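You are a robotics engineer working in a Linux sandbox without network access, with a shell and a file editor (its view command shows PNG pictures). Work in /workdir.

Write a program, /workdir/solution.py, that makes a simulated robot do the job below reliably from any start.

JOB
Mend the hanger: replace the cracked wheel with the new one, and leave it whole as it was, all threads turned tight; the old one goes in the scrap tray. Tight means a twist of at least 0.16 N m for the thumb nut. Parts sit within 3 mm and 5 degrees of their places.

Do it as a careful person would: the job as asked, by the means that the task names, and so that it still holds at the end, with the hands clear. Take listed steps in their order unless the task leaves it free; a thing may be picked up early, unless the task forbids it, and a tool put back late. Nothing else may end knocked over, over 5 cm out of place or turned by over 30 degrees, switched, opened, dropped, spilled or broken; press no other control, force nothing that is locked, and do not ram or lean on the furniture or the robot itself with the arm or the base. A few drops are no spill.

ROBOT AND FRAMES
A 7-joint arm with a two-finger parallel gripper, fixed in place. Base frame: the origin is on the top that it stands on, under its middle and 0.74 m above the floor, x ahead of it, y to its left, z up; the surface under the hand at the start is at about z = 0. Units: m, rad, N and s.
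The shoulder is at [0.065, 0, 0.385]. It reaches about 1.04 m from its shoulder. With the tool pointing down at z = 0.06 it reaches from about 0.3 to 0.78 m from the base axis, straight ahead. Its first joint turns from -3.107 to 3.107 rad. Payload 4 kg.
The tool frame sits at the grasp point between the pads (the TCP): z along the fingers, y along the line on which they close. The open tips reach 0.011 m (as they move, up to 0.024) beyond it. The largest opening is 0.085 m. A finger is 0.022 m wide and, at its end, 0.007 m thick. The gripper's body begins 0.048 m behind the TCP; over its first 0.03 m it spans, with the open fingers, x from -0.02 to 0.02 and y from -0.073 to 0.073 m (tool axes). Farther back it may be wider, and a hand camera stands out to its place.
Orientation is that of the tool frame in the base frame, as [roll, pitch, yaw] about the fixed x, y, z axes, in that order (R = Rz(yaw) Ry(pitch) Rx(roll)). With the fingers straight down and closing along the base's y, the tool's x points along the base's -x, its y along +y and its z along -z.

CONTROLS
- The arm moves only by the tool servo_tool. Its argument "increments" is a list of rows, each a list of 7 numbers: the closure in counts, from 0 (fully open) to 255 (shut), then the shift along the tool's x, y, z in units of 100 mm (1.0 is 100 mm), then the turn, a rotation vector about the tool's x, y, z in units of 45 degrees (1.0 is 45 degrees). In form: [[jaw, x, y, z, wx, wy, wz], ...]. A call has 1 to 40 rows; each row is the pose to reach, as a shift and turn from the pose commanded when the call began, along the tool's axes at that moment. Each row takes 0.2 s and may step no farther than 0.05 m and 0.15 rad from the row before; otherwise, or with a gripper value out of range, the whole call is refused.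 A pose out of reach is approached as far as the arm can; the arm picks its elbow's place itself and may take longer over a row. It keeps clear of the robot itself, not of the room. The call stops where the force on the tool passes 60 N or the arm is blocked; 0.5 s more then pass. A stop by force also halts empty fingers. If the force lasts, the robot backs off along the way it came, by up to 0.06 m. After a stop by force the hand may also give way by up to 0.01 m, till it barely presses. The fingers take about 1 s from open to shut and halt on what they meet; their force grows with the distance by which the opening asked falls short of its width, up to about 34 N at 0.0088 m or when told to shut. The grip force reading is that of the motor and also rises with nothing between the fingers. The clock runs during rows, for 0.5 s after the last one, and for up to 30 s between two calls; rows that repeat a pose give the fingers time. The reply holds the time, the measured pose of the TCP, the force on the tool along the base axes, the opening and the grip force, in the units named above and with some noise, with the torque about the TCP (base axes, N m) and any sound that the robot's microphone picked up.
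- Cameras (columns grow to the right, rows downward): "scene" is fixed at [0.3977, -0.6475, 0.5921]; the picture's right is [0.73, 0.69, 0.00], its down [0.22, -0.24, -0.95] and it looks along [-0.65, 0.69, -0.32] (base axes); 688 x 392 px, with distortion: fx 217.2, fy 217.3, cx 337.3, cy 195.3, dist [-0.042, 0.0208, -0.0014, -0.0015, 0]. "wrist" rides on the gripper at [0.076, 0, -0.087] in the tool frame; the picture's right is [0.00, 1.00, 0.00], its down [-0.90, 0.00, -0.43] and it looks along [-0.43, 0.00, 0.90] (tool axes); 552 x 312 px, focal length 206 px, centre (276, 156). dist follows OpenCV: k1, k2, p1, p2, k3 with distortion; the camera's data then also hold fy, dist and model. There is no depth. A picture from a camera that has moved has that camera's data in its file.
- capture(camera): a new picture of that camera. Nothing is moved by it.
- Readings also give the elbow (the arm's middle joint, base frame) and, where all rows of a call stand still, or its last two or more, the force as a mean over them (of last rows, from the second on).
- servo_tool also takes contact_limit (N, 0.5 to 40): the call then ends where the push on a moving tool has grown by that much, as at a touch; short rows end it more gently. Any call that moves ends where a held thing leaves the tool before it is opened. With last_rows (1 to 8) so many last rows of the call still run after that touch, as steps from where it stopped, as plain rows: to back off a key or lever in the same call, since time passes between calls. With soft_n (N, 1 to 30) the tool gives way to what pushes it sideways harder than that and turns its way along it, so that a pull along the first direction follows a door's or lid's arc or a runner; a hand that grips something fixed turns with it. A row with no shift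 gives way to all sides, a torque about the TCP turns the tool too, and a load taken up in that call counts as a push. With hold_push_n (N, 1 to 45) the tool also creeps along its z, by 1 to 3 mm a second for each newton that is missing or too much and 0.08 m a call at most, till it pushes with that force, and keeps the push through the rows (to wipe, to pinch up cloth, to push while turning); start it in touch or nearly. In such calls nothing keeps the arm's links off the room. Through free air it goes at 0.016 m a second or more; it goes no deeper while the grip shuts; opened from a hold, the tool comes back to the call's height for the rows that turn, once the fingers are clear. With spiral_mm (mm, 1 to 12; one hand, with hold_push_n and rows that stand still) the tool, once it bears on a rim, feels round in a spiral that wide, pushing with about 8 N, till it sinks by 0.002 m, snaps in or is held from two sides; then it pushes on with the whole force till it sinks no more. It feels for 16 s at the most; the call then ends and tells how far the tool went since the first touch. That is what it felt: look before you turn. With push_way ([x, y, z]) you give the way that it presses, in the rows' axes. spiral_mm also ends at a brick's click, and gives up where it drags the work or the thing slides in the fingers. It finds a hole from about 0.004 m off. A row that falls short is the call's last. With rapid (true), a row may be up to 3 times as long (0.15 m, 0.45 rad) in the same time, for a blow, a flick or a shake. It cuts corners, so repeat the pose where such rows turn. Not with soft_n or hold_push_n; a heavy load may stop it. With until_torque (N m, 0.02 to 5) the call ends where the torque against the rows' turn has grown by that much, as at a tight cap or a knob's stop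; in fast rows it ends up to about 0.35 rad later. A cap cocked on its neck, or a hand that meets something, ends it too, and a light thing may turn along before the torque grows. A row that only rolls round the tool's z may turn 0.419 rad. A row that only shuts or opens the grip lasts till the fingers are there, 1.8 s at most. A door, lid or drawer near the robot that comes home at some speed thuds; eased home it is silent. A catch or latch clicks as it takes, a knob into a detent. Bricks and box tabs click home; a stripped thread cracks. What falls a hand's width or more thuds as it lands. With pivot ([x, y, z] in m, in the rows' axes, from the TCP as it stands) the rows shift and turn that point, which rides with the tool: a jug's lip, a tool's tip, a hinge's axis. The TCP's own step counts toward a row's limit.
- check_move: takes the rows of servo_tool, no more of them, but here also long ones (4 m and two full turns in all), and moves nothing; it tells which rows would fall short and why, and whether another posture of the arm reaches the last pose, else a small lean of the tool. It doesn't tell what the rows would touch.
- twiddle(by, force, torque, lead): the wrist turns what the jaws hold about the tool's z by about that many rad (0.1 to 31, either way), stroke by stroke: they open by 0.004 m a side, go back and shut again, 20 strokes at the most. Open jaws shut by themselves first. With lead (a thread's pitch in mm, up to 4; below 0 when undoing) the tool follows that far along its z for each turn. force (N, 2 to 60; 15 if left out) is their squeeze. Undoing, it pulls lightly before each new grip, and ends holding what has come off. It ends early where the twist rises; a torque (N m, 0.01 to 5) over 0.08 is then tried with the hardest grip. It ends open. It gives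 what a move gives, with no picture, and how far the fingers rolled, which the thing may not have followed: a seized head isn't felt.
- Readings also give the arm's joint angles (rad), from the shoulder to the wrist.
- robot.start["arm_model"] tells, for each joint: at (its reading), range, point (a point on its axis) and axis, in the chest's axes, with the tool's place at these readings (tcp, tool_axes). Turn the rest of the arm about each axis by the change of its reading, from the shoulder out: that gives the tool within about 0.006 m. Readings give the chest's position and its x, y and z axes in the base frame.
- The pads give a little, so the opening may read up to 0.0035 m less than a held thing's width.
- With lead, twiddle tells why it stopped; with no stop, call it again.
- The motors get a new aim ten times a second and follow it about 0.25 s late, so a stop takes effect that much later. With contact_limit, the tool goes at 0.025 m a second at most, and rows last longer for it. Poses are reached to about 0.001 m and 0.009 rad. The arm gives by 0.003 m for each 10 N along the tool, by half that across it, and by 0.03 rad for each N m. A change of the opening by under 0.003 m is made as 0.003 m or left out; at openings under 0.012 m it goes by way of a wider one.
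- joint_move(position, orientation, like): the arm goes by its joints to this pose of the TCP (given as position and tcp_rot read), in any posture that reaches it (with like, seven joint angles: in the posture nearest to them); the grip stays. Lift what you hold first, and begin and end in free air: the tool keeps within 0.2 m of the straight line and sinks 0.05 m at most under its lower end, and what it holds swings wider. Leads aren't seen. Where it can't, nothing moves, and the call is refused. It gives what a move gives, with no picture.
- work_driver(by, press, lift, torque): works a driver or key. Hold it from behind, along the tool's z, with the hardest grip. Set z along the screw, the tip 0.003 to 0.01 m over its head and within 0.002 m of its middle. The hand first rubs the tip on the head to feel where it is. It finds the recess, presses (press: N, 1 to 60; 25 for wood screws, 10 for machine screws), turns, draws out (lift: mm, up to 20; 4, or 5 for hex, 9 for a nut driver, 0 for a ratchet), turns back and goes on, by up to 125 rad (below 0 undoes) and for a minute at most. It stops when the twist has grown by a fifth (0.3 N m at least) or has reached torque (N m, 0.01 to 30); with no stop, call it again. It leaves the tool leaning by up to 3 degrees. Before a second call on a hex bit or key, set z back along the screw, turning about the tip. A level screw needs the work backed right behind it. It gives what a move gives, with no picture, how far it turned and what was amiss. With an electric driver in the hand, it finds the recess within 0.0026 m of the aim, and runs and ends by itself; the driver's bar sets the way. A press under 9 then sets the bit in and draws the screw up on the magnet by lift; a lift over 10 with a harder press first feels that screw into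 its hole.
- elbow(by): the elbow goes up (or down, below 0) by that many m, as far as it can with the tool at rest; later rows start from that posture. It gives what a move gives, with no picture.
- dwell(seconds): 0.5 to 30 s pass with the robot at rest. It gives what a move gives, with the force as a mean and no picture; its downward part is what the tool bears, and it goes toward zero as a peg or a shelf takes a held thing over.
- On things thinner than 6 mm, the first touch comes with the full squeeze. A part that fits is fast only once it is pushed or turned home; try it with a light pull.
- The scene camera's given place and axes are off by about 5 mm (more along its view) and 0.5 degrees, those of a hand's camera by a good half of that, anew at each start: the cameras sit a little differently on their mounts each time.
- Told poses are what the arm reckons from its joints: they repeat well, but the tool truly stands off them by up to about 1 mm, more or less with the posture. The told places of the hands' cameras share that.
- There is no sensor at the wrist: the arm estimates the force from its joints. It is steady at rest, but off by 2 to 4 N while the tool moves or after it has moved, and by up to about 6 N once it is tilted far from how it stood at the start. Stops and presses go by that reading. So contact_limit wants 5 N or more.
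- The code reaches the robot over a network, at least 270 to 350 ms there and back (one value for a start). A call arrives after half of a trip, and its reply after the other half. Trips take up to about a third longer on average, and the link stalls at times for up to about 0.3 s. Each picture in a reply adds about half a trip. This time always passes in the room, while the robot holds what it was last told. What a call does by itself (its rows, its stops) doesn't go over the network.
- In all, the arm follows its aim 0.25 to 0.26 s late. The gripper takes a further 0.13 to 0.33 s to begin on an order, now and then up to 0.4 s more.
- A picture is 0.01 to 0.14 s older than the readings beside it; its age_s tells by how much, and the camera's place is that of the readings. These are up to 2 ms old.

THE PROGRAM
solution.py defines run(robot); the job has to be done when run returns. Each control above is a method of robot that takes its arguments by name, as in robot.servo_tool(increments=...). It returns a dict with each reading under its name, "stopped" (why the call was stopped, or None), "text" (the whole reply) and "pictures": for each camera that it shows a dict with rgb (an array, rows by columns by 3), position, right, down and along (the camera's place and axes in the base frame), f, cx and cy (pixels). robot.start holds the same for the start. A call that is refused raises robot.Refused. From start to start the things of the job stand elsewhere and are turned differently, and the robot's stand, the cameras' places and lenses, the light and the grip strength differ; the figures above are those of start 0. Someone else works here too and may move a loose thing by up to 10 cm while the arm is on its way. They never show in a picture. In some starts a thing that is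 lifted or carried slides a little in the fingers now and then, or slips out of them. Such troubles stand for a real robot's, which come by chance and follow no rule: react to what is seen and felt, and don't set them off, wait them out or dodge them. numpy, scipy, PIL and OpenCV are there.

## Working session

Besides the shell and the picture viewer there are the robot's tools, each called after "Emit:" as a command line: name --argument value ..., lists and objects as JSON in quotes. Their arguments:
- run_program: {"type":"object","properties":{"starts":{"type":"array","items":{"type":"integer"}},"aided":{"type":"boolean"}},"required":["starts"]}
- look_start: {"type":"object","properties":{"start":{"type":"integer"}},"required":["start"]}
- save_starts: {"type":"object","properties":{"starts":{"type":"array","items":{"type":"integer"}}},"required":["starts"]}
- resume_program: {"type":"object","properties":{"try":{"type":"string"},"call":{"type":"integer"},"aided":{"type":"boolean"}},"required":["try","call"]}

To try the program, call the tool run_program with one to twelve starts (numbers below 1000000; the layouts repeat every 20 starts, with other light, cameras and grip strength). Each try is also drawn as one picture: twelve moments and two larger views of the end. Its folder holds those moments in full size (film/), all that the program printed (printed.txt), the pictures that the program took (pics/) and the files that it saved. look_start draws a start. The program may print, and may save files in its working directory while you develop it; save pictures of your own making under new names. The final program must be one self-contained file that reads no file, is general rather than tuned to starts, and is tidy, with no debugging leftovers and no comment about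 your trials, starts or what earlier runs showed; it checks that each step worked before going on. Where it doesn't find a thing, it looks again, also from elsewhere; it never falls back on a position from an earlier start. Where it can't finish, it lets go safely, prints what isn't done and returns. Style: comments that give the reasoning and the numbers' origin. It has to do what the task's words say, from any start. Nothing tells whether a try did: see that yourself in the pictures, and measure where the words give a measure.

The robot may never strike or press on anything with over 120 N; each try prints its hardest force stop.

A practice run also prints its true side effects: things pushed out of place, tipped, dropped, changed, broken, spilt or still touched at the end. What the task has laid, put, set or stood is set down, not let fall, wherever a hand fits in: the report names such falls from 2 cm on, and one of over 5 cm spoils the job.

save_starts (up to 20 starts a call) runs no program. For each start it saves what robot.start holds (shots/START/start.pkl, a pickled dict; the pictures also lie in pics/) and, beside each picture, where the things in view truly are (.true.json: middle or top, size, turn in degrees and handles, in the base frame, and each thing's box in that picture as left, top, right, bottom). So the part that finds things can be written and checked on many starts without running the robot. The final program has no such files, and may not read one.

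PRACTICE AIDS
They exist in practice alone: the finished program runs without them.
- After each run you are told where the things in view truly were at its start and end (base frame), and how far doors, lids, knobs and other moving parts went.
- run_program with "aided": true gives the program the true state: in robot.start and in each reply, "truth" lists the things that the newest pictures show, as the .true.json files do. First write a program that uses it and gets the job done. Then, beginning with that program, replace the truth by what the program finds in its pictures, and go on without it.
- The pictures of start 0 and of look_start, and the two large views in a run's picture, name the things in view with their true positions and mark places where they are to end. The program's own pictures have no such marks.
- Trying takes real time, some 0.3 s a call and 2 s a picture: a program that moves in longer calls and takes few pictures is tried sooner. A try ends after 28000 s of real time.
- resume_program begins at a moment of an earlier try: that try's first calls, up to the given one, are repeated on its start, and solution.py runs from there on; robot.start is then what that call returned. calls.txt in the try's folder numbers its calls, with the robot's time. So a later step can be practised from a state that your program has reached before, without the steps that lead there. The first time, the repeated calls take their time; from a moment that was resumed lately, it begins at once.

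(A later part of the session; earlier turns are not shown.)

Emit:
run_program --starts '[300,301,302,303,304,305,306,307,308,309,311,312]' --aided true

```text
start 300: the program ran to its end; ended at 722 s after 265 calls; force stops 0; side effects: none; picture: runs/017_start300/film.png
truly, at the start (base frame, m): wheel middle [0.245, 0.24, 0.039], turned 0.0 degrees; wheel middle [0.494, 0.278, 0.009], turned -136.0 degrees; hanger cover plate middle [0.3, 0.24, 0.063], turned 0.0 degrees; thumb nut middle [0.245, 0.24, 0.074], turned 0.0 degrees; thumb nut middle [0.355, 0.24, 0.074], turned 0.0 degrees; cracked wheel middle [0.355, 0.24, 0.039], turned 0.0 degrees; scrap top [0.641, 0.258, 0.004], turned -15.0 degrees; leaflet middle [0.407, 0.537, 0.133], turned 2.0 degrees
truly, at the end (base frame, m): wheel middle [0.245, 0.24, 0.039], turned 0.0 degrees; wheel middle [0.355, 0.24, 0.039], turned -137.0 degrees; hanger cover plate middle [0.3, 0.24, 0.063], turned 0.0 degrees; thumb nut middle [0.245, 0.24, 0.074], turned -109.0 degrees; thumb nut middle [0.355, 0.24, 0.074], turned -123.0 degrees; cracked wheel middle [0.642, 0.26, 0.013], turned 0.0 degrees; scrap top [0.641, 0.258, 0.004], turned -15.0 degrees; plate rest middle [0.04, 0.35, 0.01], turned 0.0 degrees; leaflet middle [0.407, 0.537, 0.133], turned 2.0 degrees; scrap tray middle [0.641, 0.258, 0.018], turned -15.0 degrees
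left: [] 722s 265 calls

start 301: the program ran to its end; ended at 794 s after 281 calls; force stops 0; side effects: none; picture: runs/017_start301/film.png
truly, at the start (base frame, m): wheel middle [0.445, 0.24, 0.039], turned 0.0 degrees; wheel middle [0.694, 0.136, 0.009], turned -18.0 degrees; hanger cover plate middle [0.5, 0.24, 0.063], turned 0.0 degrees; thumb nut middle [0.445, 0.24, 0.074], turned 0.0 degrees; thumb nut middle [0.555, 0.24, 0.074], turned 0.0 degrees; cracked wheel middle [0.555, 0.24, 0.039], turned 0.0 degrees; scrap top [0.815, 0.323, 0.004], turned -11.0 degrees; leaflet middle [0.429, 0.532, 0.133], turned 4.0 degrees; plate rest middle [0.24, 0.35, 0.01], turned 0.0 degrees
truly, at the end (base frame, m): wheel middle [0.445, 0.24, 0.039], turned 0.0 degrees; wheel middle [0.555, 0.239, 0.039], turned -19.0 degrees; hanger cover plate middle [0.501, 0.24, 0.063], turned -1.0 degrees; thumb nut middle [0.445, 0.24, 0.074], turned -130.0 degrees; thumb nut middle [0.555, 0.24, 0.074], turned -90.0 degrees; cracked wheel middle [0.814, 0.323, 0.013], turned -1.0 degrees; scrap top [0.815, 0.323, 0.004], turned -11.0 degrees; leaflet middle [0.429, 0.532, 0.133], turned 4.0 degrees; plate rest middle [0.24, 0.35, 0.01], turned 0.0 degrees; scrap tray middle [0.815, 0.323, 0.018], turned -11.0 degrees
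left: [] 794s 281 calls

start 302: the program ran to its end; ended at 828 s after 298 calls; force stops 0; side effects: none; picture: runs/017_start302/film.png
truly, at the start (base frame, m): wheel middle [0.395, 0.09, 0.039], turned 0.0 degrees; wheel middle [0.673, 0.175, 0.009], turned 144.0 degrees; hanger cover plate middle [0.45, 0.09, 0.063], turned 0.0 degrees; thumb nut middle [0.395, 0.09, 0.074], turned 0.0 degrees; thumb nut middle [0.505, 0.09, 0.074], turned 0.0 degrees; cracked wheel middle [0.505, 0.09, 0.039], turned 0.0 degrees; scrap top [0.701, 0.003, 0.004], turned -20.0 degrees; scrap tray middle [0.701, 0.003, 0.018], turned -20.0 degrees
truly, at the end (base frame, m): wheel middle [0.395, 0.09, 0.039], turned 0.0 degrees; wheel middle [0.505, 0.09, 0.039], turned 144.0 degrees; hanger cover plate middle [0.451, 0.09, 0.063], turned 0.0 degrees; thumb nut middle [0.395, 0.09, 0.074], turned -132.0 degrees; thumb nut middle [0.505, 0.09, 0.074], turned -123.0 degrees; cracked wheel middle [0.702, 0.004, 0.013], turned 0.0 degrees; scrap top [0.701, 0.003, 0.004], turned -20.0 degrees; plate rest middle [0.19, 0.2, 0.01], turned 0.0 degrees; leaflet middle [0.468, 0.374, 0.133], turned 2.0 degrees; scrap tray middle [0.701, 0.003, 0.018], turned -20.0 degrees
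315s call 114: the cover plate slipped out of the fingers; trying again
378s call 145: the spacer slipped out of the fingers; trying again
left: [] 828s 298 calls

start 303: the program ran to its end; ended at 869 s after 317 calls; force stops 0; side effects: none; picture: runs/017_start303/film.png
truly, at the start (base frame, m): wheel middle [0.395, 0.29, 0.039], turned 0.0 degrees; wheel middle [0.674, 0.304, 0.009], turned 47.0 degrees; hanger cover plate middle [0.45, 0.29, 0.063], turned 0.0 degrees; thumb nut middle [0.395, 0.29, 0.074], turned 0.0 degrees; thumb nut middle [0.505, 0.29, 0.074], turned 0.0 degrees; cracked wheel middle [0.505, 0.29, 0.039], turned 0.0 degrees; scrap top [0.805, 0.369, 0.004], turned -4.0 degrees
truly, at the end (base frame, m): wheel middle [0.395, 0.29, 0.039], turned 0.0 degrees; wheel middle [0.505, 0.29, 0.039], turned 39.0 degrees; hanger cover plate middle [0.451, 0.29, 0.063], turned 0.0 degrees; thumb nut middle [0.395, 0.29, 0.074], turned -120.0 degrees; thumb nut middle [0.505, 0.29, 0.074], turned -128.0 degrees; cracked wheel middle [0.804, 0.369, 0.013], turned -7.0 degrees; scrap top [0.805, 0.369, 0.004], turned -4.0 degrees; plate rest middle [0.19, 0.4, 0.01], turned 0.0 degrees; leaflet middle [0.432, 0.591, 0.133], turned 4.0 degrees
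419s call 155: the new wheel needs an upright grip; trying again
left: [] 869s 317 calls

start 304: the program ran to its end; ended at 720 s after 266 calls; force stops 0; side effects: none; picture: runs/017_start304/film.png
truly, at the start (base frame, m): wheel middle [0.345, 0.14, 0.039], turned 0.0 degrees; wheel middle [0.642, 0.021, 0.009], turned -148.0 degrees; hanger cover plate middle [0.4, 0.14, 0.063], turned 0.0 degrees; thumb nut middle [0.345, 0.14, 0.074], turned 0.0 degrees; thumb nut middle [0.455, 0.14, 0.074], turned 0.0 degrees; cracked wheel middle [0.455, 0.14, 0.039], turned 0.0 degrees; scrap top [0.656, 0.209, 0.004], turned -17.0 degrees; leaflet middle [0.403, 0.473, 0.133], turned 0.0 degrees; scrap tray middle [0.656, 0.209, 0.018], turned -17.0 degrees
truly, at the end (base frame, m): wheel middle [0.345, 0.14, 0.039], turned 0.0 degrees; wheel middle [0.455, 0.14, 0.039], turned -148.0 degrees; hanger cover plate middle [0.4, 0.139, 0.063], turned 0.0 degrees; thumb nut middle [0.345, 0.14, 0.074], turned -107.0 degrees; thumb nut middle [0.455, 0.14, 0.074], turned -98.0 degrees; cracked wheel middle [0.657, 0.21, 0.013], turned 0.0 degrees; scrap top [0.656, 0.209, 0.004], turned -17.0 degrees; plate rest middle [0.14, 0.25, 0.01], turned 0.0 degrees; leaflet middle [0.403, 0.473, 0.133], turned 0.0 degrees; scrap tray middle [0.656, 0.209, 0.018], turned -17.0 degrees
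left: [] 719s 266 calls

start 305: the program ran to its end; ended at 760 s after 259 calls; force stops 0; side effects: none; picture: runs/017_start305/film.png
truly, at the start (base frame, m): wheel middle [0.395, 0.14, 0.039], turned 0.0 degrees; wheel middle [0.604, 0.132, 0.009], turned -23.0 degrees; hanger cover plate middle [0.45, 0.14, 0.063], turned 0.0 degrees; thumb nut middle [0.395, 0.14, 0.074], turned 0.0 degrees; thumb nut middle [0.505, 0.14, 0.074], turned 0.0 degrees; cracked wheel middle [0.505, 0.14, 0.039], turned 0.0 degrees; scrap top [0.761, 0.173, 0.004], turned 39.0 degrees
truly, at the end (base frame, m): wheel middle [0.395, 0.14, 0.039], turned 0.0 degrees; wheel middle [0.505, 0.141, 0.039], turned -23.0 degrees; hanger cover plate middle [0.45, 0.14, 0.063], turned 0.0 degrees; thumb nut middle [0.395, 0.14, 0.074], turned -95.0 degrees; thumb nut middle [0.505, 0.14, 0.074], turned -99.0 degrees; cracked wheel middle [0.762, 0.174, 0.013], turned -3.0 degrees; scrap top [0.761, 0.173, 0.004], turned 39.0 degrees; plate rest middle [0.19, 0.25, 0.01], turned 0.0 degrees; leaflet middle [0.465, 0.456, 0.133], turned -5.0 degrees; scrap tray middle [0.761, 0.173, 0.018], turned 39.0 degrees
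left: [] 760s 259 calls

start 306: the program ran to its end; ended at 778 s after 260 calls; force stops 0; side effects: none; picture: runs/017_start306/film.png
truly, at the start (base frame, m): steel spacer middle [0.445, 0.19, 0.054], turned 0.0 degrees; wheel middle [0.445, 0.19, 0.039], turned 0.0 degrees; steel spacer middle [0.555, 0.19, 0.054], turned 0.0 degrees; wheel middle [0.612, 0.046, 0.009], turned 126.0 degrees; hanger cover plate middle [0.5, 0.19, 0.063], turned 0.0 degrees; thumb nut middle [0.445, 0.19, 0.074], turned 0.0 degrees; thumb nut middle [0.555, 0.19, 0.074], turned 0.0 degrees; cracked wheel middle [0.555, 0.19, 0.039], turned 0.0 degrees; scrap top [0.808, 0.236, 0.004], turned 137.0 degrees
truly, at the end (base frame, m): steel spacer middle [0.445, 0.19, 0.054], turned 0.0 degrees; wheel middle [0.445, 0.19, 0.039], turned 0.0 degrees; wheel middle [0.555, 0.19, 0.039], turned 127.0 degrees; hanger cover plate middle [0.5, 0.19, 0.063], turned 0.0 degrees; thumb nut middle [0.445, 0.19, 0.074], turned -91.0 degrees; thumb nut middle [0.555, 0.19, 0.074], turned -109.0 degrees; cracked wheel middle [0.808, 0.235, 0.013], turned -3.0 degrees; scrap top [0.808, 0.236, 0.004], turned 137.0 degrees; plate rest middle [0.24, 0.3, 0.01], turned 0.0 degrees; leaflet middle [0.544, 0.472, 0.133], turned 5.0 degrees; scrap tray middle [0.808, 0.236, 0.018], turned 137.0 degrees
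left: [] 778s 260 calls

start 307: the program ran to its end; ended at 744 s after 260 calls; force stops 0; side effects: none; picture: runs/017_start307/film.png
truly, at the start (base frame, m): wheel middle [0.395, 0.14, 0.039], turned 0.0 degrees; wheel middle [0.635, 0.181, 0.009], turned -122.0 degrees; hanger cover plate middle [0.45, 0.14, 0.063], turned 0.0 degrees; thumb nut middle [0.395, 0.14, 0.074], turned 0.0 degrees; thumb nut middle [0.505, 0.14, 0.074], turned 0.0 degrees; cracked wheel middle [0.505, 0.14, 0.039], turned 0.0 degrees; scrap top [0.767, 0.159, 0.004], turned -8.0 degrees; scrap tray middle [0.767, 0.159, 0.018], turned -8.0 degrees
truly, at the end (base frame, m): wheel middle [0.395, 0.14, 0.039], turned 0.0 degrees; wheel middle [0.505, 0.14, 0.039], turned -122.0 degrees; hanger cover plate middle [0.451, 0.14, 0.062], turned 0.0 degrees; thumb nut middle [0.395, 0.14, 0.074], turned -96.0 degrees; thumb nut middle [0.505, 0.14, 0.074], turned -98.0 degrees; cracked wheel middle [0.769, 0.159, 0.013], turned -4.0 degrees; scrap top [0.767, 0.159, 0.004], turned -8.0 degrees; plate rest middle [0.19, 0.25, 0.01], turned 0.0 degrees; leaflet middle [0.502, 0.435, 0.133], turned 3.0 degrees; scrap tray middle [0.767, 0.159, 0.018], turned -8.0 degrees
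left: [] 744s 260 calls

start 308: the program ran to its end; ended at 724 s after 263 calls; force stops 0; side effects: none; picture: runs/017_start308/film.png
truly, at the start (base frame, m): wheel middle [0.295, 0.24, 0.039], turned 0.0 degrees; wheel middle [0.541, 0.161, 0.009], turned -53.0 degrees; hanger cover plate middle [0.35, 0.24, 0.063], turned 0.0 degrees; thumb nut middle [0.295, 0.24, 0.074], turned 0.0 degrees; thumb nut middle [0.405, 0.24, 0.074], turned 0.0 degrees; cracked wheel middle [0.405, 0.24, 0.039], turned 0.0 degrees; scrap top [0.598, 0.315, 0.004], turned 177.0 degrees; leaflet middle [0.346, 0.559, 0.133], turned 4.0 degrees; scrap tray middle [0.598, 0.315, 0.018], turned 177.0 degrees; plate rest middle [0.09, 0.35, 0.01], turned 0.0 degrees
truly, at the end (base frame, m): wheel middle [0.295, 0.24, 0.039], turned 0.0 degrees; wheel middle [0.405, 0.24, 0.039], turned -54.0 degrees; hanger cover plate middle [0.351, 0.24, 0.063], turned 0.0 degrees; thumb nut middle [0.295, 0.24, 0.074], turned -116.0 degrees; thumb nut middle [0.405, 0.24, 0.074], turned -126.0 degrees; cracked wheel middle [0.598, 0.315, 0.013], turned 0.0 degrees; scrap top [0.598, 0.315, 0.004], turned 177.0 degrees; plate rest middle [0.09, 0.35, 0.01], turned 0.0 degrees; leaflet middle [0.346, 0.559, 0.133], turned 4.0 degrees; scrap tray middle [0.598, 0.315, 0.018], turned 177.0 degrees
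left: [] 724s 263 calls

start 309: the program ran to its end; ended at 771 s after 278 calls; force stops 0; side effects: none; picture: runs/017_start309/film.png
truly, at the start (base frame, m): wheel middle [0.345, 0.14, 0.039], turned 0.0 degrees; wheel middle [0.591, 0.025, 0.009], turned -179.0 degrees; hanger cover plate middle [0.4, 0.14, 0.063], turned 0.0 degrees; thumb nut middle [0.345, 0.14, 0.074], turned 0.0 degrees; thumb nut middle [0.455, 0.14, 0.074], turned 0.0 degrees; cracked wheel middle [0.455, 0.14, 0.039], turned 0.0 degrees; scrap top [0.643, 0.213, 0.004], turned -85.0 degrees; scrap tray middle [0.643, 0.213, 0.018], turned -85.0 degrees; leaflet middle [0.443, 0.444, 0.133], turned -8.0 degrees; plate rest middle [0.14, 0.25, 0.01], turned 0.0 degrees
truly, at the end (base frame, m): wheel middle [0.345, 0.14, 0.039], turned 0.0 degrees; wheel middle [0.455, 0.139, 0.039], turned -179.0 degrees; hanger cover plate middle [0.4, 0.139, 0.063], turned 0.0 degrees; thumb nut middle [0.345, 0.14, 0.074], turned -107.0 degrees; thumb nut middle [0.455, 0.14, 0.074], turned -98.0 degrees; cracked wheel middle [0.647, 0.214, 0.013], turned 0.0 degrees; scrap top [0.643, 0.213, 0.004], turned -85.0 degrees; plate rest middle [0.14, 0.25, 0.01], turned 0.0 degrees; leaflet middle [0.443, 0.444, 0.133], turned -8.0 degrees; scrap tray middle [0.643, 0.213, 0.018], turned -85.0 degrees
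428s call 166: the fingers missed the spacer; trying again
left: [] 771s 278 calls

start 311: the program ran to its end; ended at 888 s after 324 calls; force stops 0; side effects: none; picture: runs/017_start311/film.png
truly, at the start (base frame, m): wheel middle [0.395, 0.19, 0.039], turned 0.0 degrees; wheel middle [0.591, 0.034, 0.009], turned 13.0 degrees; hanger cover plate middle [0.45, 0.19, 0.063], turned 0.0 degrees; thumb nut middle [0.395, 0.19, 0.074], turned 0.0 degrees; thumb nut middle [0.505, 0.19, 0.074], turned 0.0 degrees; cracked wheel middle [0.505, 0.19, 0.039], turned 0.0 degrees; scrap top [0.722, 0.127, 0.004], turned 13.0 degrees; leaflet middle [0.548, 0.47, 0.133], turned -4.0 degrees; plate rest middle [0.19, 0.3, 0.01], turned 0.0 degrees
truly, at the end (base frame, m): wheel middle [0.395, 0.19, 0.039], turned 0.0 degrees; wheel middle [0.505, 0.19, 0.039], turned 14.0 degrees; hanger cover plate middle [0.45, 0.19, 0.063], turned 0.0 degrees; thumb nut middle [0.395, 0.19, 0.074], turned -132.0 degrees; thumb nut middle [0.505, 0.19, 0.074], turned -93.0 degrees; cracked wheel middle [0.723, 0.127, 0.013], turned 0.0 degrees; scrap top [0.722, 0.127, 0.004], turned 13.0 degrees; plate rest middle [0.19, 0.3, 0.01], turned 0.0 degrees; leaflet middle [0.548, 0.47, 0.133], turned -4.0 degrees; scrap tray middle [0.722, 0.127, 0.018], turned 13.0 degrees
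313s call 114: the cover plate slipped out of the fingers; trying again
467s call 181: the spacer slipped out of the fingers; trying again
498s call 198: the spacer slipped out of the fingers; trying again
527s call 214: the spacer slipped out of the fingers; trying again
left: [] 888s 324 calls

start 312: the program ran to its end; ended at 762 s after 279 calls; force stops 0; side effects: none; picture: runs/017_start312/film.png
truly, at the start (base frame, m): wheel middle [0.295, 0.29, 0.039], turned 0.0 degrees; wheel middle [0.482, 0.194, 0.009], turned -100.0 degrees; hanger cover plate middle [0.35, 0.29, 0.063], turned 0.0 degrees; thumb nut middle [0.295, 0.29, 0.074], turned 0.0 degrees; thumb nut middle [0.405, 0.29, 0.074], turned 0.0 degrees; cracked wheel middle [0.405, 0.29, 0.039], turned 0.0 degrees; scrap top [0.549, 0.388, 0.004], turned 0.0 degrees; plate rest middle [0.09, 0.4, 0.01], turned 0.0 degrees; leaflet middle [0.359, 0.6, 0.133], turned 2.0 degrees
truly, at the end (base frame, m): wheel middle [0.295, 0.29, 0.039], turned 0.0 degrees; wheel middle [0.405, 0.289, 0.039], turned -101.0 degrees; hanger cover plate middle [0.349, 0.289, 0.063], turned 0.0 degrees; thumb nut middle [0.295, 0.29, 0.074], turned -156.0 degrees; thumb nut middle [0.405, 0.29, 0.074], turned -131.0 degrees; cracked wheel middle [0.55, 0.388, 0.013], turned 0.0 degrees; scrap top [0.549, 0.388, 0.004], turned 0.0 degrees; plate rest middle [0.09, 0.4, 0.01], turned 0.0 degrees; leaflet middle [0.359, 0.6, 0.133], turned 2.0 degrees; scrap tray middle [0.549, 0.388, 0.018], turned 0.0 degrees
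454s call 181: the fingers missed the cover plate; trying again
left: [] 762s 279 calls
```

```bash
cd /workdir; cat > v.sh <<'EOF'
#!/bin/bash
# v.sh run from to
sed -e 's/\[//g; s/\]//g; s/, / /g; s/the force on the tool changed by as much as was ask/touch/; s/the torque grew by the amount asked; the commanded p*/torque/' runs/$1/full.txt | awk -v a=$2 -v b=$3 '{ if ($1 ~ /^[0-9]+$/) n=$1; if (n>=a && n<=b) print }' | sed -E 's/ q7 [-0-9.]+ el [0-9.]+//; s/ r ([-0-9.]+) ([-0-9.]+) / r \2 /' | cut -c1-${4:-220}
EOF
chmod +x v.sh; ./v.sh 017_start311 110 122; echo; ./v.sh 017_start311 174 232
```

```text
110 303s pick/grip 1 p 375.8 -62.1 124.8 r -0.002 -0.005 F 0.1 0.7 -0.5 Tz -0.01 w 55.0 gf 0
111 306s pick/travel/move 8 p 450.0 190.4 124.8 r 0.0 -0.005 F -0.6 1.0 0.5 Tz 0.05 w 55.0 gf 0
112 309s pick/lower 13 cont=10 p 449.8 190.3 75.6 r -0.002 -0.005 F 0.9 0.2 -0.7 Tz -0.02 w 55.0 gf 0 <ver plate 450 190 63 0 t0>
113 311s pick/grip 1 p 450.0 190.5 75.9 r -0.002 -0.004 F 0.1 0.1 0.3 Tz -0.04 w 35.8 gf 40 <ver plate 450 190 63 0 t0>
114 313s pick/rise/move 3 cont=25 p 449.9 190.0 118.1 r -0.002 -0.004 F 0.9 0.7 1.7 Tz 0.07 w 0.0 gf 7 stopped in row 2: the held thing left the tool; the commanded pose is 
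## the cover plate slipped out of the fingers; trying again
115 316s grip 1 p 450.2 190.0 118.1 r -0.002 -0.004 F 0.1 0.9 1.4 Tz 0.09 w 55.7 gf 0
116 317s unwind/rise/move 2 p 449.9 189.6 125.4 r -0.002 -0.004 F 0.3 1.4 -0.3 Tz 0.05 w 55.7 gf 0
117 318s unwind/roll 4 p 449.8 189.5 125.5 r -0.002 0.456 F -0.9 0.7 0.8 Tz 0.1 w 55.7 gf 0
118 320s pick/search/grip 1 p 449.8 189.5 125.3 r -0.002 0.454 F -0.8 0.7 1.0 Tz 0.11 w 85.1 gf 0
119 322s pick/search/look_at/travel/move 5 p 449.6 151.0 190.2 r 0.0 0.004 F -0.8 1.3 0.5 Tz -0.14 w 85.1 gf 0
120 PIC 8 pick/search/look_at/look
121 324s pick/search/look_at/travel/move 3 p 449.6 230.4 189.6 r 0.0 -0.005 F -0.4 0.2 -0.6 Tz 0.01 w 85.1 gf 0
122 PIC 9 pick/search/look_at/look
   match (0.62 450 190 60 -35) (0.44 439 190 60 -35)
   spot cover plate True 450.8 189.7 63.6 -11.4

174 453s pick/grip 1 p 505.3 189.9 125.0 r 0.007 -0.005 F -1.1 0.4 0.7 Tz 0.03 w 36.8 gf 0
175 456s pick/travel/move 8 p 566.5 -61.9 124.2 r 0.002 -0.003 F 1.0 0.9 0.9 Tz 0.05 w 36.8 gf 0
176 PIC 17 pick/look
   match (0.95 566 -62 12 -2) (0.08 582 -80 12 -2)
   spot spacer True 566.1 -61.9 12.0 -2.0
177 458s pick/travel/move 2 p 566.6 -61.6 125.3 r 0.0 -0.003 F 0.6 0.7 0.2 Tz 0.03 w 36.8 gf 0
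178 463s pick/lower 22 cont=10 p 566.6 -61.1 25.8 r 0.002 -0.003 F -1.7 0.6 1.0 Tz 0.07 w 36.8 gf 0 <el spacer 565 -62 6 0 t0>
179 465s pick/grip 1 p 566.5 -61.3 25.8 r 0.002 -0.003 F -1.7 0.6 1.1 Tz 0.07 w 21.8 gf 40 <el spacer 565 -61 6 0 t0>
180 PIC 18 pick/look
   match (0.82 567 -61 12 -2) (0.29 572 -59 12 -2)
   spot spacer True 566.5 -61.0 12.0 -2.0
181 467s pick/rise/move 4 cont=25 p 566.5 -61.3 62.9 r 0.0 -0.003 F -1.2 0.7 -0.1 Tz 0.01 w 0.0 gf 32 stopped in row 2: the held thing left the tool; the commanded pose is 
## the spacer slipped out of the fingers; trying again
182 469s grip 1 p 566.4 -61.3 62.7 r 0.002 -0.003 F -1.1 0.6 -0.2 Tz 0.01 w 35.8 gf 0
183 471s unwind/rise/move 3 p 566.8 -61.7 125.3 r 0.0 -0.003 F 1.0 1.2 0.6 Tz 0.11 w 35.8 gf 0
184 472s unwind/roll 3 p 566.6 -61.9 125.1 r 0.002 -0.122 F 0.0 1.6 1.2 Tz -0.02 w 35.8 gf 0
185 474s pick/search/grip 1 p 566.6 -61.9 125.1 r 0.002 -0.122 F 0.0 1.6 1.2 Tz -0.02 w 84.8 gf 0
186 476s pick/search/look_at/travel/move 3 p 566.5 -101.0 189.4 r 0.002 -0.004 F -1.2 0.5 -0.1 Tz -0.01 w 84.8 gf 0
187 PIC 19 pick/search/look_at/look
188 478s pick/search/look_at/travel/move 3 p 566.2 -21.1 190.0 r 0.002 -0.002 F -1.1 0.1 -0.5 Tz -0.02 w 84.8 gf 0
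189 PIC 20 pick/search/look_at/look
   match (0.94 566 -61 12 -2) (0.3 684 40 47 -2)
   spot spacer True 566.8 -61.1 13.2 -2.0
190 480s pick/grip 1 p 566.2 -21.1 190.0 r 0.002 -0.004 F -1.0 0.1 -0.5 Tz -0.02 w 36.8 gf 0
191 482s pick/travel/move 3 p 567.0 -60.6 124.5 r 0.0 -0.004 F -1.4 0.5 0.4 Tz -0.02 w 36.8 gf 0
192 PIC 21 pick/look
   match (0.95 567 -61 12 -2) (0.08 549 -47 12 -2)
   spot spacer True 566.7 -61.3 12.0 -2.0
193 484s pick/travel/move 2 p 566.4 -61.7 125.2 r -0.002 -0.004 F -0.7 0.2 0.8 Tz 0.01 w 36.8 gf 0
194 489s pick/lower 22 cont=10 p 566.5 -60.8 25.7 r 0.0 -0.002 F 0.1 0.4 -0.2 Tz 0.28 w 36.8 gf 0 <el spacer 566 -62 6 16 t0>
195 491s pick/grip 1 p 566.7 -60.9 26.1 r -0.002 -0.004 F 0.1 0.3 0.0 Tz 0.26 w 20.5 gf 40 <el spacer 566 -61 6 17 t0>
196 PIC 22 pick/look
   match (0.83 567 -60 12 -2) (0.3 574 -60 12 -2)
   spot spacer True 567.1 -60.3 12.0 -2.0
197 496s pick/rise/move 4 cont=25 p 566.0 -61.1 125.0 r -0.002 -0.004 F -0.5 1.2 -1.1 Tz 0.13 w 19.8 gf 40 <el spacer 565 -61 105 22 t0>
198 498s mount/slide_on/travel/move 8 p 528.0 95.7 125.7 r -0.002 -0.004 F -1.3 1.6 -0.5 Tz 0.11 w 0.0 gf 32 heard: thud stopped in row 5: the held thing left the tool; the commanded pose is 
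## the spacer slipped out of the fingers; trying again
199 500s grip 1 p 528.1 95.8 125.4 r -0.002 -0.003 F -1.0 0.8 -0.2 Tz 0.07 w 35.8 gf 0
200 501s unwind/roll 3 p 527.9 95.6 126.1 r -0.002 0.199 F -0.7 0.3 -1.2 Tz 0.04 w 35.8 gf 0
201 503s pick/search/grip 1 p 528.0 95.6 125.6 r -0.002 0.199 F -0.0 -0.2 -0.1 Tz 0.03 w 85.1 gf 0
202 505s pick/search/look_at/travel/move 3 p 528.1 55.9 190.2 r 0.002 -0.002 F -0.7 0.4 -0.3 Tz 0.01 w 85.1 gf 0
203 PIC 23 pick/search/look_at/look
204 507s pick/search/look_at/travel/move 3 p 528.1 135.6 189.5 r -0.005 0.0 F -0.2 2.1 1.1 Tz 0.06 w 85.1 gf 0
205 PIC 24 pick/search/look_at/look
   match (0.94 545 33 12 -2) (0.71 505 190 47 -2)
   spot spacer True 545.5 34.0 12.9 -2.0
206 509s pick/grip 1 p 528.0 135.4 189.5 r -0.005 0.0 F -0.2 2.1 1.1 Tz 0.05 w 35.8 gf 0
207 511s pick/travel/move 5 p 544.9 33.4 124.9 r -0.005 -0.002 F 0.5 1.6 -1.2 Tz 0.19 w 35.8 gf 0
208 PIC 25 pick/look
   match (0.94 544 34 12 -2) (0.1 557 53 12 -2)
   spot spacer True 545.0 33.7 12.0 -2.0
209 513s pick/travel/move 2 p 545.0 33.5 124.9 r 0.004 -0.002 F -0.7 0.5 -0.3 Tz 0.11 w 35.8 gf 0
210 518s pick/lower 21 cont=10 p 545.1 33.4 25.9 r 0.004 -0.002 F -0.6 1.2 0.0 Tz 0.12 w 35.8 gf 0 <el spacer 545 33 6 22 t0>
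211 520s pick/grip 1 p 545.0 33.3 25.9 r 0.004 -0.002 F -0.6 1.2 0.0 Tz 0.1 w 19.8 gf 40 <el spacer 545 33 6 22 t0>
212 PIC 26 pick/look
   match (0.84 546 34 12 -2) (0.34 551 36 12 -2)
   spot spacer True 545.6 33.7 12.0 -2.0
213 525s pick/rise/move 4 cont=25 p 545.2 33.5 125.4 r 0.004 -0.002 F -0.8 -0.2 0.3 Tz 0.05 w 19.8 gf 40 <el spacer 545 34 106 22 t0>
214 527s mount/slide_on/travel/move 6 p 523.3 116.2 124.9 r 0.002 -0.004 F -0.9 -0.1 0.7 Tz 0.13 w 0.0 gf 31 heard: thud stopped in row 3: the held thing left the tool; the commanded pose is 
## the spacer slipped out of the fingers; trying again
215 528s grip 1 p 523.2 116.4 124.8 r 0.002 -0.004 F -1.0 -1.0 0.3 Tz 0.17 w 35.8 gf 0
216 530s unwind/roll 3 p 523.1 116.5 124.7 r 0.002 0.244 F -1.5 0.6 -0.2 Tz 0.17 w 35.8 gf 0
217 532s pick/search/grip 1 p 523.1 116.5 124.7 r 0.002 0.244 F -1.4 0.6 -0.2 Tz 0.16 w 85.1 gf 0
218 533s pick/search/look_at/travel/move 3 p 523.2 76.0 190.3 r -0.002 -0.003 F -0.3 1.4 0.1 Tz -0.04 w 85.1 gf 0
219 PIC 27 pick/search/look_at/look
220 535s pick/search/look_at/travel/move 4 p 523.0 156.9 189.5 r 0.0 -0.002 F -1.0 0.2 0.2 Tz 0.11 w 85.1 gf 0
221 PIC 28 pick/search/look_at/look
   match (0.94 538 62 12 -2) (0.72 505 190 47 -2)
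   spot spacer True 537.7 62.4 13.2 -2.0
222 538s pick/grip 1 p 523.1 156.7 189.7 r 0.0 -0.002 F -1.1 0.2 0.2 Tz 0.09 w 36.5 gf 0
223 540s pick/travel/move 4 p 537.7 61.9 124.5 r 0.0 -0.002 F -0.5 1.9 0.3 Tz 0.17 w 36.5 gf 0
224 PIC 29 pick/look
   match (0.95 538 61 12 -2) (0.07 521 76 12 -2)
   spot spacer True 538.0 61.8 12.0 -2.0
225 542s pick/travel/move 2 p 538.1 61.4 124.8 r 0.0 -0.002 F 0.0 1.7 0.4 Tz 0.14 w 36.5 gf 0
226 547s pick/lower 21 cont=10 p 538.1 62.1 26.7 r 0.0 -0.002 F 0.0 0.7 -0.6 Tz 0.11 w 36.5 gf 0 <el spacer 537 62 6 22 t0>
227 549s pick/grip 1 p 538.1 62.2 26.5 r 0.0 -0.002 F -0.0 0.7 -0.6 Tz 0.12 w 19.8 gf 40 <el spacer 537 62 6 22 t0>
228 PIC 30 pick/look
   match (0.83 538 62 12 -2) (0.28 545 62 12 -2)
   spot spacer True 538.2 62.4 12.0 -2.0
229 554s pick/rise/move 4 cont=25 p 538.2 61.6 125.2 r 0.0 -0.002 F -0.5 0.7 -0.5 Tz 0.12 w 19.8 gf 40 <el spacer 538 62 105 22 t0>
230 556s mount/slide_on/travel/move 5 p 504.2 190.3 125.1 r 0.0 -0.002 F 0.0 0.6 -0.1 Tz -0.07 w 19.8 gf 40 <el spacer 503 190 105 22 t0>
231 560s mount/slide_on/lower 23 cont=8 p 504.9 189.7 91.5 r 0.0 -0.002 F 0.2 0.0 1.7 Tz 0.1 w 19.8 gf 40 stopped in row 15: touch <el spacer 504 190 71 22 t0>
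232 569s mount/slide_on/feel 4 hold=8 spir=3 p 505.3 189.0 74.4 r -0.013 0.005 F 0.7 0.2 6.2 Tz -0.1 w 19.8 gf 40 the tool went since the first touch: 0.0 -0.001 0.0002 stopped in row 4: it sank and bears again or is hel
```

```bash
cd /workdir && ./v.sh 017_start302 141 156 190; echo; ./v.sh 017_start312 176 196 190; echo; grep -c feel runs/017*/full.txt | tr '\n' ' '; echo; grep -h "tighten" runs/017*/full.txt | awk '{for(i=1;i<=NF;i++) if($i=="Tz") printf "%s ", $(i+1)} $0~/x/{}' ; echo; grep -h -A2 "screw_on/look_at/look" runs/017*/full.txt | grep spot | awk '{printf "%s ", $6}'; grep -h "heard" runs/017*/full.txt | sed 's/.*heard/heard/' | cut -c1-30 | sort | uniq -c
```

```text
141 369s pick/rise/move 3 cont=25 p 505.4 89.4 125.4 r -0.002 -0.003 F -0.1 -0.5 -0.6 Tz -0.09 w 21.6 gf 33 <el spacer 505 90 105 0 t0>
142 372s park/look_at/travel/move 5 p 526.7 -58.0 169.5 r 0.0 -0.002 F 0.1 0.4 1.2 Tz -0.05 w 21.6 gf 34 <el spacer 527 -58 149 0 t0>
143 PIC 12 park/look_at/look
144 375s park/set_down/travel/move 3 p 566.7 -58.6 124.9 r 0.0 -0.002 F -0.9 -0.1 1.2 Tz -0.01 w 21.6 gf 34 <el spacer 567 -58 105 0 t0>
145 378s park/set_down/lower 26 cont=10 p 566.2 -58.6 60.2 r 0.002 -0.002 F -0.4 -1.4 1.9 Tz 0.12 w 0.0 gf 25 stopped in row 13: the held thing left the tool; the commanded pose is
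## the spacer slipped out of the fingers; trying again
146 380s grip 1 p 566.2 -58.6 60.0 r 0.002 -0.002 F -0.5 -1.4 1.8 Tz 0.13 w 36.0 gf 0
147 381s unwind/rise/move 3 p 566.0 -58.9 125.1 r 0.0 -0.002 F 0.2 -0.5 0.3 Tz -0.03 w 36.0 gf 0
148 383s unwind/roll 3 p 566.2 -58.5 124.7 r 0.002 -0.117 F -0.2 -0.8 0.9 Tz 0.08 w 36.0 gf 0
149 384s pick/search/grip 1 p 566.2 -58.6 124.7 r 0.002 -0.117 F -0.2 -0.9 1.0 Tz 0.08 w 84.8 gf 0
150 386s pick/search/look_at/travel/move 3 p 566.6 -98.7 189.8 r 0.004 -0.002 F -0.1 0.2 0.9 Tz -0.06 w 84.8 gf 0
151 PIC 13 pick/search/look_at/look
152 388s pick/search/look_at/travel/move 4 p 565.8 -18.8 189.6 r 0.004 -0.002 F -0.5 -1.5 1.1 Tz 0.05 w 84.8 gf 0
153 PIC 14 pick/search/look_at/look
   match (0.9 566 -59 12 0) (0.42 533 52 92 0)
   spot spacer True 567.1 -58.7 13.8 -0.0
154 391s pick/grip 1 p 565.8 -18.9 189.5 r 0.004 -0.002 F -0.4 -1.5 1.1 Tz 0.05 w 36.0 gf 0
155 392s pick/travel/move 3 p 567.2 -58.6 124.8 r 0.0 -0.002 F 0.5 -0.9 1.2 Tz -0.03 w 36.0 gf 0
156 PIC 15 pick/look
   match (0.94 567 -59 12 0) (0.1 574 -79 12 0)
   spot spacer True 566.7 -58.7 12.0 -0.0

176 444s pick/travel/move 10 p 542.5 -10.4 125.3 r 0.003 -0.002 F -1.2 -1.4 -0.1 Tz -0.1 w 55.6 gf 0
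177 PIC 18 pick/look
   match (0.92 543 -10 5 -3) (0.55 532 -10 5 -3)
   spot cover plate True 543.1 -10.1 5.0 -7.4
178 446s pick/travel/move 2 p 543.4 -10.1 125.4 r 0.003 -0.002 F -0.8 -2.0 -0.3 Tz 0.02 w 55.6 gf 0
179 452s pick/lower 24 cont=10 p 543.3 -10.5 20.5 r 0.003 -0.002 F -1.3 -1.4 0.7 Tz 0.14 w 55.6 gf 0 stopped in row 24: touch
180 453s pick/move 2 p 543.5 -10.7 24.5 r 0.003 -0.002 F -0.3 -0.1 -1.3 Tz -0.09 w 55.6 gf 0
181 454s pick/grip 1 p 543.5 -10.7 24.4 r 0.003 -0.009 F 0.0 -0.4 -0.3 Tz -0.08 w 0.0 gf 27
## the fingers missed the cover plate; trying again
182 456s grip 1 p 543.6 -10.8 24.2 r 0.003 -0.009 F 0.2 0.0 -0.4 Tz 0.0 w 55.6 gf 0
183 458s unwind/rise/move 4 p 543.7 -10.3 124.9 r 0.003 -0.009 F -0.2 0.7 -1.8 Tz 0.02 w 55.6 gf 0
184 460s unwind/roll 3 p 543.9 -10.3 124.7 r 0.004 -0.018 F -0.2 0.6 -1.7 Tz 0.03 w 55.6 gf 0
185 461s pick/search/grip 1 p 543.9 -10.3 124.7 r 0.004 -0.018 F -0.2 0.6 -1.8 Tz 0.02 w 85.3 gf 0
186 462s pick/search/look_at/travel/move 3 p 542.9 -50.3 190.2 r 0.002 -0.002 F 0.4 0.8 -0.7 Tz 0.05 w 85.3 gf 0
187 PIC 19 pick/search/look_at/look
188 465s pick/search/look_at/travel/move 4 p 543.2 30.9 189.3 r 0.002 -0.002 F 0.7 0.4 -2.5 Tz 0.01 w 85.3 gf 0
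189 PIC 20 pick/search/look_at/look
   match (0.83 589 59 5 -35) (0.6 630 59 5 -35)
   spot cover plate True 589.2 59.4 5.0 -8.9
190 470s pick/grip 1 p 543.1 30.7 189.4 r -0.003 -0.002 F 0.1 0.7 -1.5 Tz 0.07 w 55.2 gf 0
191 472s pick/travel/move 4 p 589.3 59.4 124.2 r -0.007 -0.01 F -0.5 -0.1 -0.1 Tz 0.14 w 55.2 gf 0
192 PIC 21 pick/look
   match (0.92 589 59 5 -9) (0.55 578 59 5 -9)
   spot cover plate True 589.6 59.3 5.0 -8.8
193 473s pick/travel/move 2 p 589.1 59.4 124.7 r -0.009 -0.01 F -0.4 -0.3 -0.3 Tz 0.16 w 55.2 gf 0
194 479s pick/lower 24 cont=10 p 590.1 59.0 20.5 r -0.007 -0.01 F -0.9 0.3 3.1 Tz 0.07 w 55.2 gf 0 stopped in row 24: touch <ver plate 589 60 3 0 t0>
195 480s pick/move 2 p 589.5 59.2 24.2 r -0.009 -0.01 F -0.7 0.3 0.1 Tz -0.02 w 55.2 gf 0 <ver plate 589 60 3 0 t0>
196 482s pick/grip 1 p 589.4 59.5 24.5 r -0.004 -0.01 F -1.2 -0.6 -0.3 Tz -0.02 w 36.0 gf 34 <ver plate 589 60 3 0 t0>

runs/017_start300/full.txt:1 runs/017_start301/full.txt:2 runs/017_start302/full.txt:2 runs/017_start303/full.txt:0 runs/017_start304/full.txt:3 runs/017_start305/full.txt:0 runs/017_start306/full.txt:1 runs/017_start307/full.txt:1 runs/017_start308/full.txt:1 runs/017_start309/full.txt:3 runs/017_start311/full.txt:4 runs/017_start312/full.txt:2 
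0.57 0.35 0.36 0.3 0.41 0.43 0.38 0.36 0.7 0.16 0.22 0.15 0.09 0.02 0.14 0.19 0.26 0.07 0.15 0.4 0.17 0.38 0.39 0.43 0.47 0.42 0.41 0.43 0.47 0.44 0.31 0.64 0.57 0.38 0.35 0.32 0.39 0.55 0.55 0.41 0.4 0.32 0.33 0.23 0.1 0.14 0.16 0.11 0.05 -0.02 -0.02 -0.09 -0.08 -0.16 -0.2 -0.32 -0.43 -0.21 0.0 0.22 0.47 0.65 0.47 0.47 0.44 0.34 0.34 0.31 0.28 0.21 0.16 0.11 0.05 0.03 -0.06 -0.11 -0.11 -0.11 -0.14 -0.21 -0.22 0.06 0.27 0.5 0.63 0.9 0.4 0.77 0.56 0.51 0.76 0.67 0.61 0.58 0.81 0.54 0.64 0.29 0.39 0.69 0.69 0.9 0.51 0.52 
81.7, 81.8, 82.4, 81.8, 81.5, 81.0, 82.1, 81.2, 81.6, 80.9, 80.3, 80.8, 81.2, 80.9, 81.5, 80.9, 81.4, 81.1, 81.8, 81.6, 80.2, 80.6, 81.2, 80.7,       1 heard: thud stopped in row 3: 
      1 heard: thud stopped in row 5: 
```

```bash
cd /workdir && ./v.sh 017_start303 0 400 200 | grep -E "feel|39 unti|tighten|slide_on/lower|##" | cut -c1-200
```

```text
## done: find the hanger the new wheel and the tray
## done: take off the nuts
## done: take off the cover plate
## done: take off the spacer
## done: put the cracked wheel in the tray
## the new wheel needs an upright grip; trying again
171 462s mount/slide_on/lower 33 cont=8 p 505.7 290.3 52.5 r 0.002 -0.004 F -1.3 -2.0 5.9 Tz -0.1 w 54.4 gf 42 <wheel 505 290 39 38 t0>
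## done: fit the new wheel
183 491s mount/slide_on/lower 24 cont=8 p 506.1 290.0 73.8 r 0.002 -0.004 F -0.3 -0.5 6.8 Tz -0.18 w 21.6 gf 42 <el spacer 505 290 54 0 t0> <wheel 505 290 39 39 t0>
## done: fit the spacer
195 519s mount/slide_on/lower 20 cont=8 p 451.7 289.9 75.6 r 0.0 -0.003 F 1.0 -1.5 -1.4 Tz -0.27 w 35.7 gf 43 stopped in row 20: touch <ver plate 450 290 63 0 t0>
## done: fit the cover plate
209 550s screw_on/slide_on/lower 10 cont=8 p 505.6 289.6 100.2 r 0.0 2.876 F -1.0 -1.2 4.2 Tz -0.23 w 27.3 gf 43 <thumb nut 505 290 83 -128 t0>
226 643s screw_on/roll 39 unti=0.4 p 505.6 289.4 90.0 r 0.0 -1.714 F 0.6 -5.0 0.1 Tz 0.1 w 27.3 gf 43 <thumb nut 505 290 74 -119 t0>
228 651s screw_on/roll 39 unti=0.4 p 505.4 289.6 90.0 r -0.002 2.688 F 1.3 -2.4 0.0 Tz -0.17 w 28.3 gf 43 stopped in row 4: torque <thumb nut 505 290 74 -128 t0>
229 653s screw_on/tighten/roll 3 p 505.3 289.6 89.9 r 0.0 2.674 F 2.5 -1.2 -0.1 Tz 0.41 w 28.8 gf 43 <thumb nut 505 290 74 -128 t0>
230 656s screw_on/tighten/roll 3 p 505.2 289.6 89.7 r 0.0 2.646 F -0.4 -0.5 -2.4 Tz 0.4 w 28.8 gf 42 <thumb nut 505 290 74 -128 t0>
231 657s screw_on/tighten/roll 3 p 505.4 289.5 89.7 r -0.002 2.614 F 0.3 -0.3 -4.2 Tz 0.32 w 28.8 gf 42 <thumb nut 505 290 74 -128 t0>
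232 658s screw_on/tighten/roll 3 p 505.3 289.6 89.6 r -0.002 2.589 F 0.3 -0.6 -4.3 Tz 0.33 w 29.2 gf 42 <thumb nut 505 290 74 -128 t0>
233 660s screw_on/tighten/roll 3 p 505.2 289.7 89.6 r -0.003 2.557 F -1.1 -1.2 -3.0 Tz 0.23 w 29.2 gf 43 <thumb nut 505 290 74 -128 t0>
234 662s screw_on/tighten/roll 3 p 505.6 289.4 89.5 r -0.005 2.518 F 0.7 -1.1 -3.8 Tz 0.1 w 29.2 gf 43 <thumb nut 505 290 74 -128 t0>
235 663s screw_on/tighten/roll 3 p 505.5 289.5 89.5 r -0.007 2.494 F 0.8 -1.2 -3.5 Tz 0.14 w 29.2 gf 43 <thumb nut 505 290 74 -128 t0>
236 664s screw_on/tighten/roll 3 p 505.5 289.5 89.5 r -0.007 2.459 F 2.0 -1.0 -3.6 Tz 0.16 w 29.2 gf 43 <thumb nut 505 290 74 -128 t0>
237 666s screw_on/tighten/roll 3 p 505.5 289.6 89.6 r -0.004 2.426 F 2.0 -1.1 -3.2 Tz 0.11 w 29.2 gf 43 <thumb nut 505 290 74 -128 t0>
238 667s screw_on/tighten/roll 3 p 505.4 289.6 89.6 r -0.004 2.396 F 1.6 -0.9 -2.6 Tz 0.05 w 29.2 gf 43 <thumb nut 505 290 74 -128 t0>
239 669s screw_on/tighten/roll 3 p 505.4 289.7 89.6 r -0.005 2.366 F 1.0 -0.8 -2.0 Tz -0.02 w 29.2 gf 43 <thumb nut 505 290 74 -128 t0>
240 670s screw_on/tighten/roll 3 p 505.4 289.6 89.6 r -0.005 2.337 F 1.3 0.0 -1.6 Tz -0.02 w 29.2 gf 43 <thumb nut 505 290 74 -128 t0>
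241 672s screw_on/tighten/roll 3 p 505.4 289.8 89.7 r -0.003 2.301 F 0.5 -0.1 -2.5 Tz -0.09 w 28.8 gf 43 <thumb nut 505 290 74 -128 t0>
242 673s screw_on/tighten/roll 3 p 505.4 289.7 89.7 r -0.004 2.271 F 0.6 -0.7 -1.6 Tz -0.08 w 28.8 gf 43 <thumb nut 505 290 74 -128 t0>
243 675s screw_on/tighten/roll 3 p 505.4 289.8 89.7 r -0.005 2.237 F -1.1 -0.4 -1.2 Tz -0.16 w 28.3 gf 42 <thumb nut 505 290 74 -128 t0>
244 676s screw_on/tighten/roll 3 p 505.5 289.6 89.7 r -0.007 2.211 F 0.9 -0.4 -1.9 Tz -0.2 w 28.3 gf 43 <thumb nut 505 290 74 -128 t0>
245 678s screw_on/tighten/roll 3 p 505.4 289.8 89.7 r 0.002 2.175 F 2.0 0.0 -2.7 Tz -0.32 w 27.9 gf 43 <thumb nut 505 290 74 -128 t0>
246 679s screw_on/tighten/roll 3 p 505.4 289.7 89.8 r 0.0 2.143 F 1.8 0.0 -2.4 Tz -0.43 w 27.5 gf 42 <thumb nut 505 290 74 -128 t0>
247 681s screw_on/tighten/roll 3 p 505.4 289.8 89.8 r 0.0 2.121 F 2.0 -0.1 -2.5 Tz -0.21 w 27.5 gf 43 <thumb nut 505 290 74 -128 t0>
248 682s screw_on/tighten/roll 3 p 505.4 289.8 89.9 r -0.002 2.093 F 2.6 -0.1 -3.0 Tz 0.0 w 27.3 gf 43 <thumb nut 505 290 74 -128 t0>
249 684s screw_on/tighten/roll 3 p 505.3 289.9 89.9 r -0.002 2.072 F 2.8 -0.3 -3.1 Tz 0.22 w 27.3 gf 43 <thumb nut 505 290 74 -128 t0>
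250 685s screw_on/tighten/roll 3 p 505.4 289.8 89.9 r -0.002 2.053 F 3.4 -0.8 -3.6 Tz 0.47 w 27.3 gf 43 <thumb nut 505 290 74 -128 t0>
251 687s screw_on/tighten/roll 3 p 505.3 290.0 89.9 r -0.003 2.026 F 4.1 -0.6 -3.2 Tz 0.65 w 27.5 gf 43 <thumb nut 505 290 74 -128 t0>
268 723s screw_on/slide_on/lower 11 cont=8 p 396.4 289.7 100.5 r -0.002 3.014 F 1.3 -4.0 4.7 Tz -0.06 w 27.3 gf 43 <thumb nut 395 290 83 -120 t0>
285 815s screw_on/roll 39 unti=0.4 p 395.5 290.1 90.4 r 0.0 -1.58 F 1.4 -1.1 -0.4 Tz -0.07 w 27.3 gf 43 <thumb nut 395 290 74 -112 t0>
287 822s screw_on/roll 39 unti=0.4 p 395.3 289.8 92.8 r 0.0 2.833 F 0.6 -1.0 -0.4 Tz -0.14 w 28.8 gf 43 stopped in row 4: torque <thumb nut 395 290 74 -120 t0>
288 824s screw_on/tighten/roll 3 p 395.1 289.8 92.8 r 0.0 2.817 F -0.7 -1.6 2.1 Tz 0.47 w 28.8 gf 43 <thumb nut 395 290 74 -121 t0>
289 826s screw_on/tighten/roll 3 p 395.5 289.7 92.8 r 0.0 2.789 F 0.4 -0.3 2.1 Tz 0.47 w 28.8 gf 43 <thumb nut 395 290 74 -121 t0>
290 827s screw_on/tighten/roll 3 p 395.5 289.7 92.7 r 0.002 2.754 F 0.1 -0.1 2.0 Tz 0.44 w 29.2 gf 43 <thumb nut 395 290 74 -121 t0>
291 829s screw_on/tighten/roll 3 p 395.7 289.7 92.7 r 0.002 2.724 F 0.4 -0.8 1.6 Tz 0.34 w 29.2 gf 43 <thumb nut 395 290 74 -121 t0>
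292 830s screw_on/tighten/roll 3 p 395.9 289.6 92.6 r 0.004 2.695 F 0.1 -1.3 1.5 Tz 0.34 w 29.2 gf 43 <thumb nut 395 290 74 -121 t0>
293 832s screw_on/tighten/roll 3 p 396.0 289.5 92.5 r 0.004 2.663 F 1.0 -1.1 1.2 Tz 0.31 w 29.2 gf 43 <thumb nut 395 290 74 -121 t0>
294 833s screw_on/tighten/roll 3 p 396.0 289.5 92.5 r 0.003 2.633 F 0.6 -2.0 1.6 Tz 0.28 w 29.2 gf 43 <thumb nut 395 290 74 -121 t0>
295 835s screw_on/tighten/roll 3 p 396.0 289.5 92.4 r 0.003 2.601 F 1.1 -1.8 1.6 Tz 0.21 w 29.2 gf 43 <thumb nut 395 290 74 -121 t0>
296 836s screw_on/tighten/roll 3 p 396.0 289.5 92.4 r 0.002 2.573 F 1.3 -1.6 2.9 Tz 0.16 w 29.2 gf 43 <thumb nut 395 290 74 -121 t0>
297 838s screw_on/tighten/roll 3 p 395.7 289.7 92.4 r 0.004 2.543 F 1.4 -1.2 0.4 Tz 0.11 w 29.2 gf 43 <thumb nut 395 290 74 -121 t0>
298 839s screw_on/tighten/roll 3 p 395.8 289.6 92.3 r 0.002 2.506 F 1.6 -0.8 -0.2 Tz 0.05 w 29.2 gf 43 <thumb nut 395 290 74 -121 t0>
299 841s screw_on/tighten/roll 3 p 395.8 289.6 92.3 r 0.002 2.475 F 1.3 -0.5 -0.5 Tz 0.03 w 29.2 gf 43 <thumb nut 395 290 74 -121 t0>
300 842s screw_on/tighten/roll 3 p 395.8 289.6 92.3 r 0.002 2.445 F 1.2 0.5 -0.7 Tz -0.06 w 28.8 gf 43 <thumb nut 395 290 74 -121 t0>
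301 844s screw_on/tighten/roll 3 p 395.6 289.7 92.3 r -0.002 2.411 F 0.7 0.4 -0.1 Tz -0.11 w 28.8 gf 42 <thumb nut 395 290 74 -121 t0>
302 845s screw_on/tighten/roll 3 p 395.6 289.6 92.3 r 0.0 2.386 F 0.9 -0.3 0.1 Tz -0.11 w 28.8 gf 43 <thumb nut 395 290 74 -121 t0>
303 847s screw_on/tighten/roll 3 p 395.5 289.7 92.3 r -0.002 2.354 F 1.2 -0.4 0.8 Tz -0.11 w 28.3 gf 43 <thumb nut 395 290 74 -120 t0>
304 848s screw_on/tighten/roll 3 p 395.6 289.6 92.3 r 0.0 2.319 F 1.7 -1.4 1.0 Tz -0.14 w 27.9 gf 42 <thumb nut 395 290 74 -120 t0>
305 850s screw_on/tighten/roll 3 p 395.6 289.6 92.3 r 0.0 2.288 F 0.1 -1.6 0.7 Tz -0.21 w 27.9 gf 43 <thumb nut 395 290 74 -120 t0>
306 851s screw_on/tighten/roll 3 p 395.7 289.5 92.3 r 0.0 2.257 F 0.9 -2.3 0.1 Tz -0.22 w 27.5 gf 42 <thumb nut 395 290 74 -120 t0>
307 853s screw_on/tighten/roll 3 p 395.5 289.7 92.3 r 0.0 2.234 F 0.6 -1.5 0.3 Tz 0.06 w 27.3 gf 43 <thumb nut 395 290 74 -121 t0>
308 854s screw_on/tighten/roll 3 p 395.6 289.7 92.4 r -0.002 2.213 F 0.3 -1.6 0.8 Tz 0.27 w 27.3 gf 43 <thumb nut 395 290 74 -121 t0>
309 856s screw_on/tighten/roll 3 p 395.5 289.9 92.4 r -0.002 2.194 F 0.6 -2.0 1.1 Tz 0.5 w 27.3 gf 43 <thumb nut 395 290 74 -121 t0>
310 857s screw_on/tighten/roll 3 p 395.3 290.1 92.4 r -0.002 2.164 F 0.2 -1.0 0.4 Tz 0.63 w 27.5 gf 43 <thumb nut 395 290 74 -121 t0>
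## done: screw on and tighten the nuts
```

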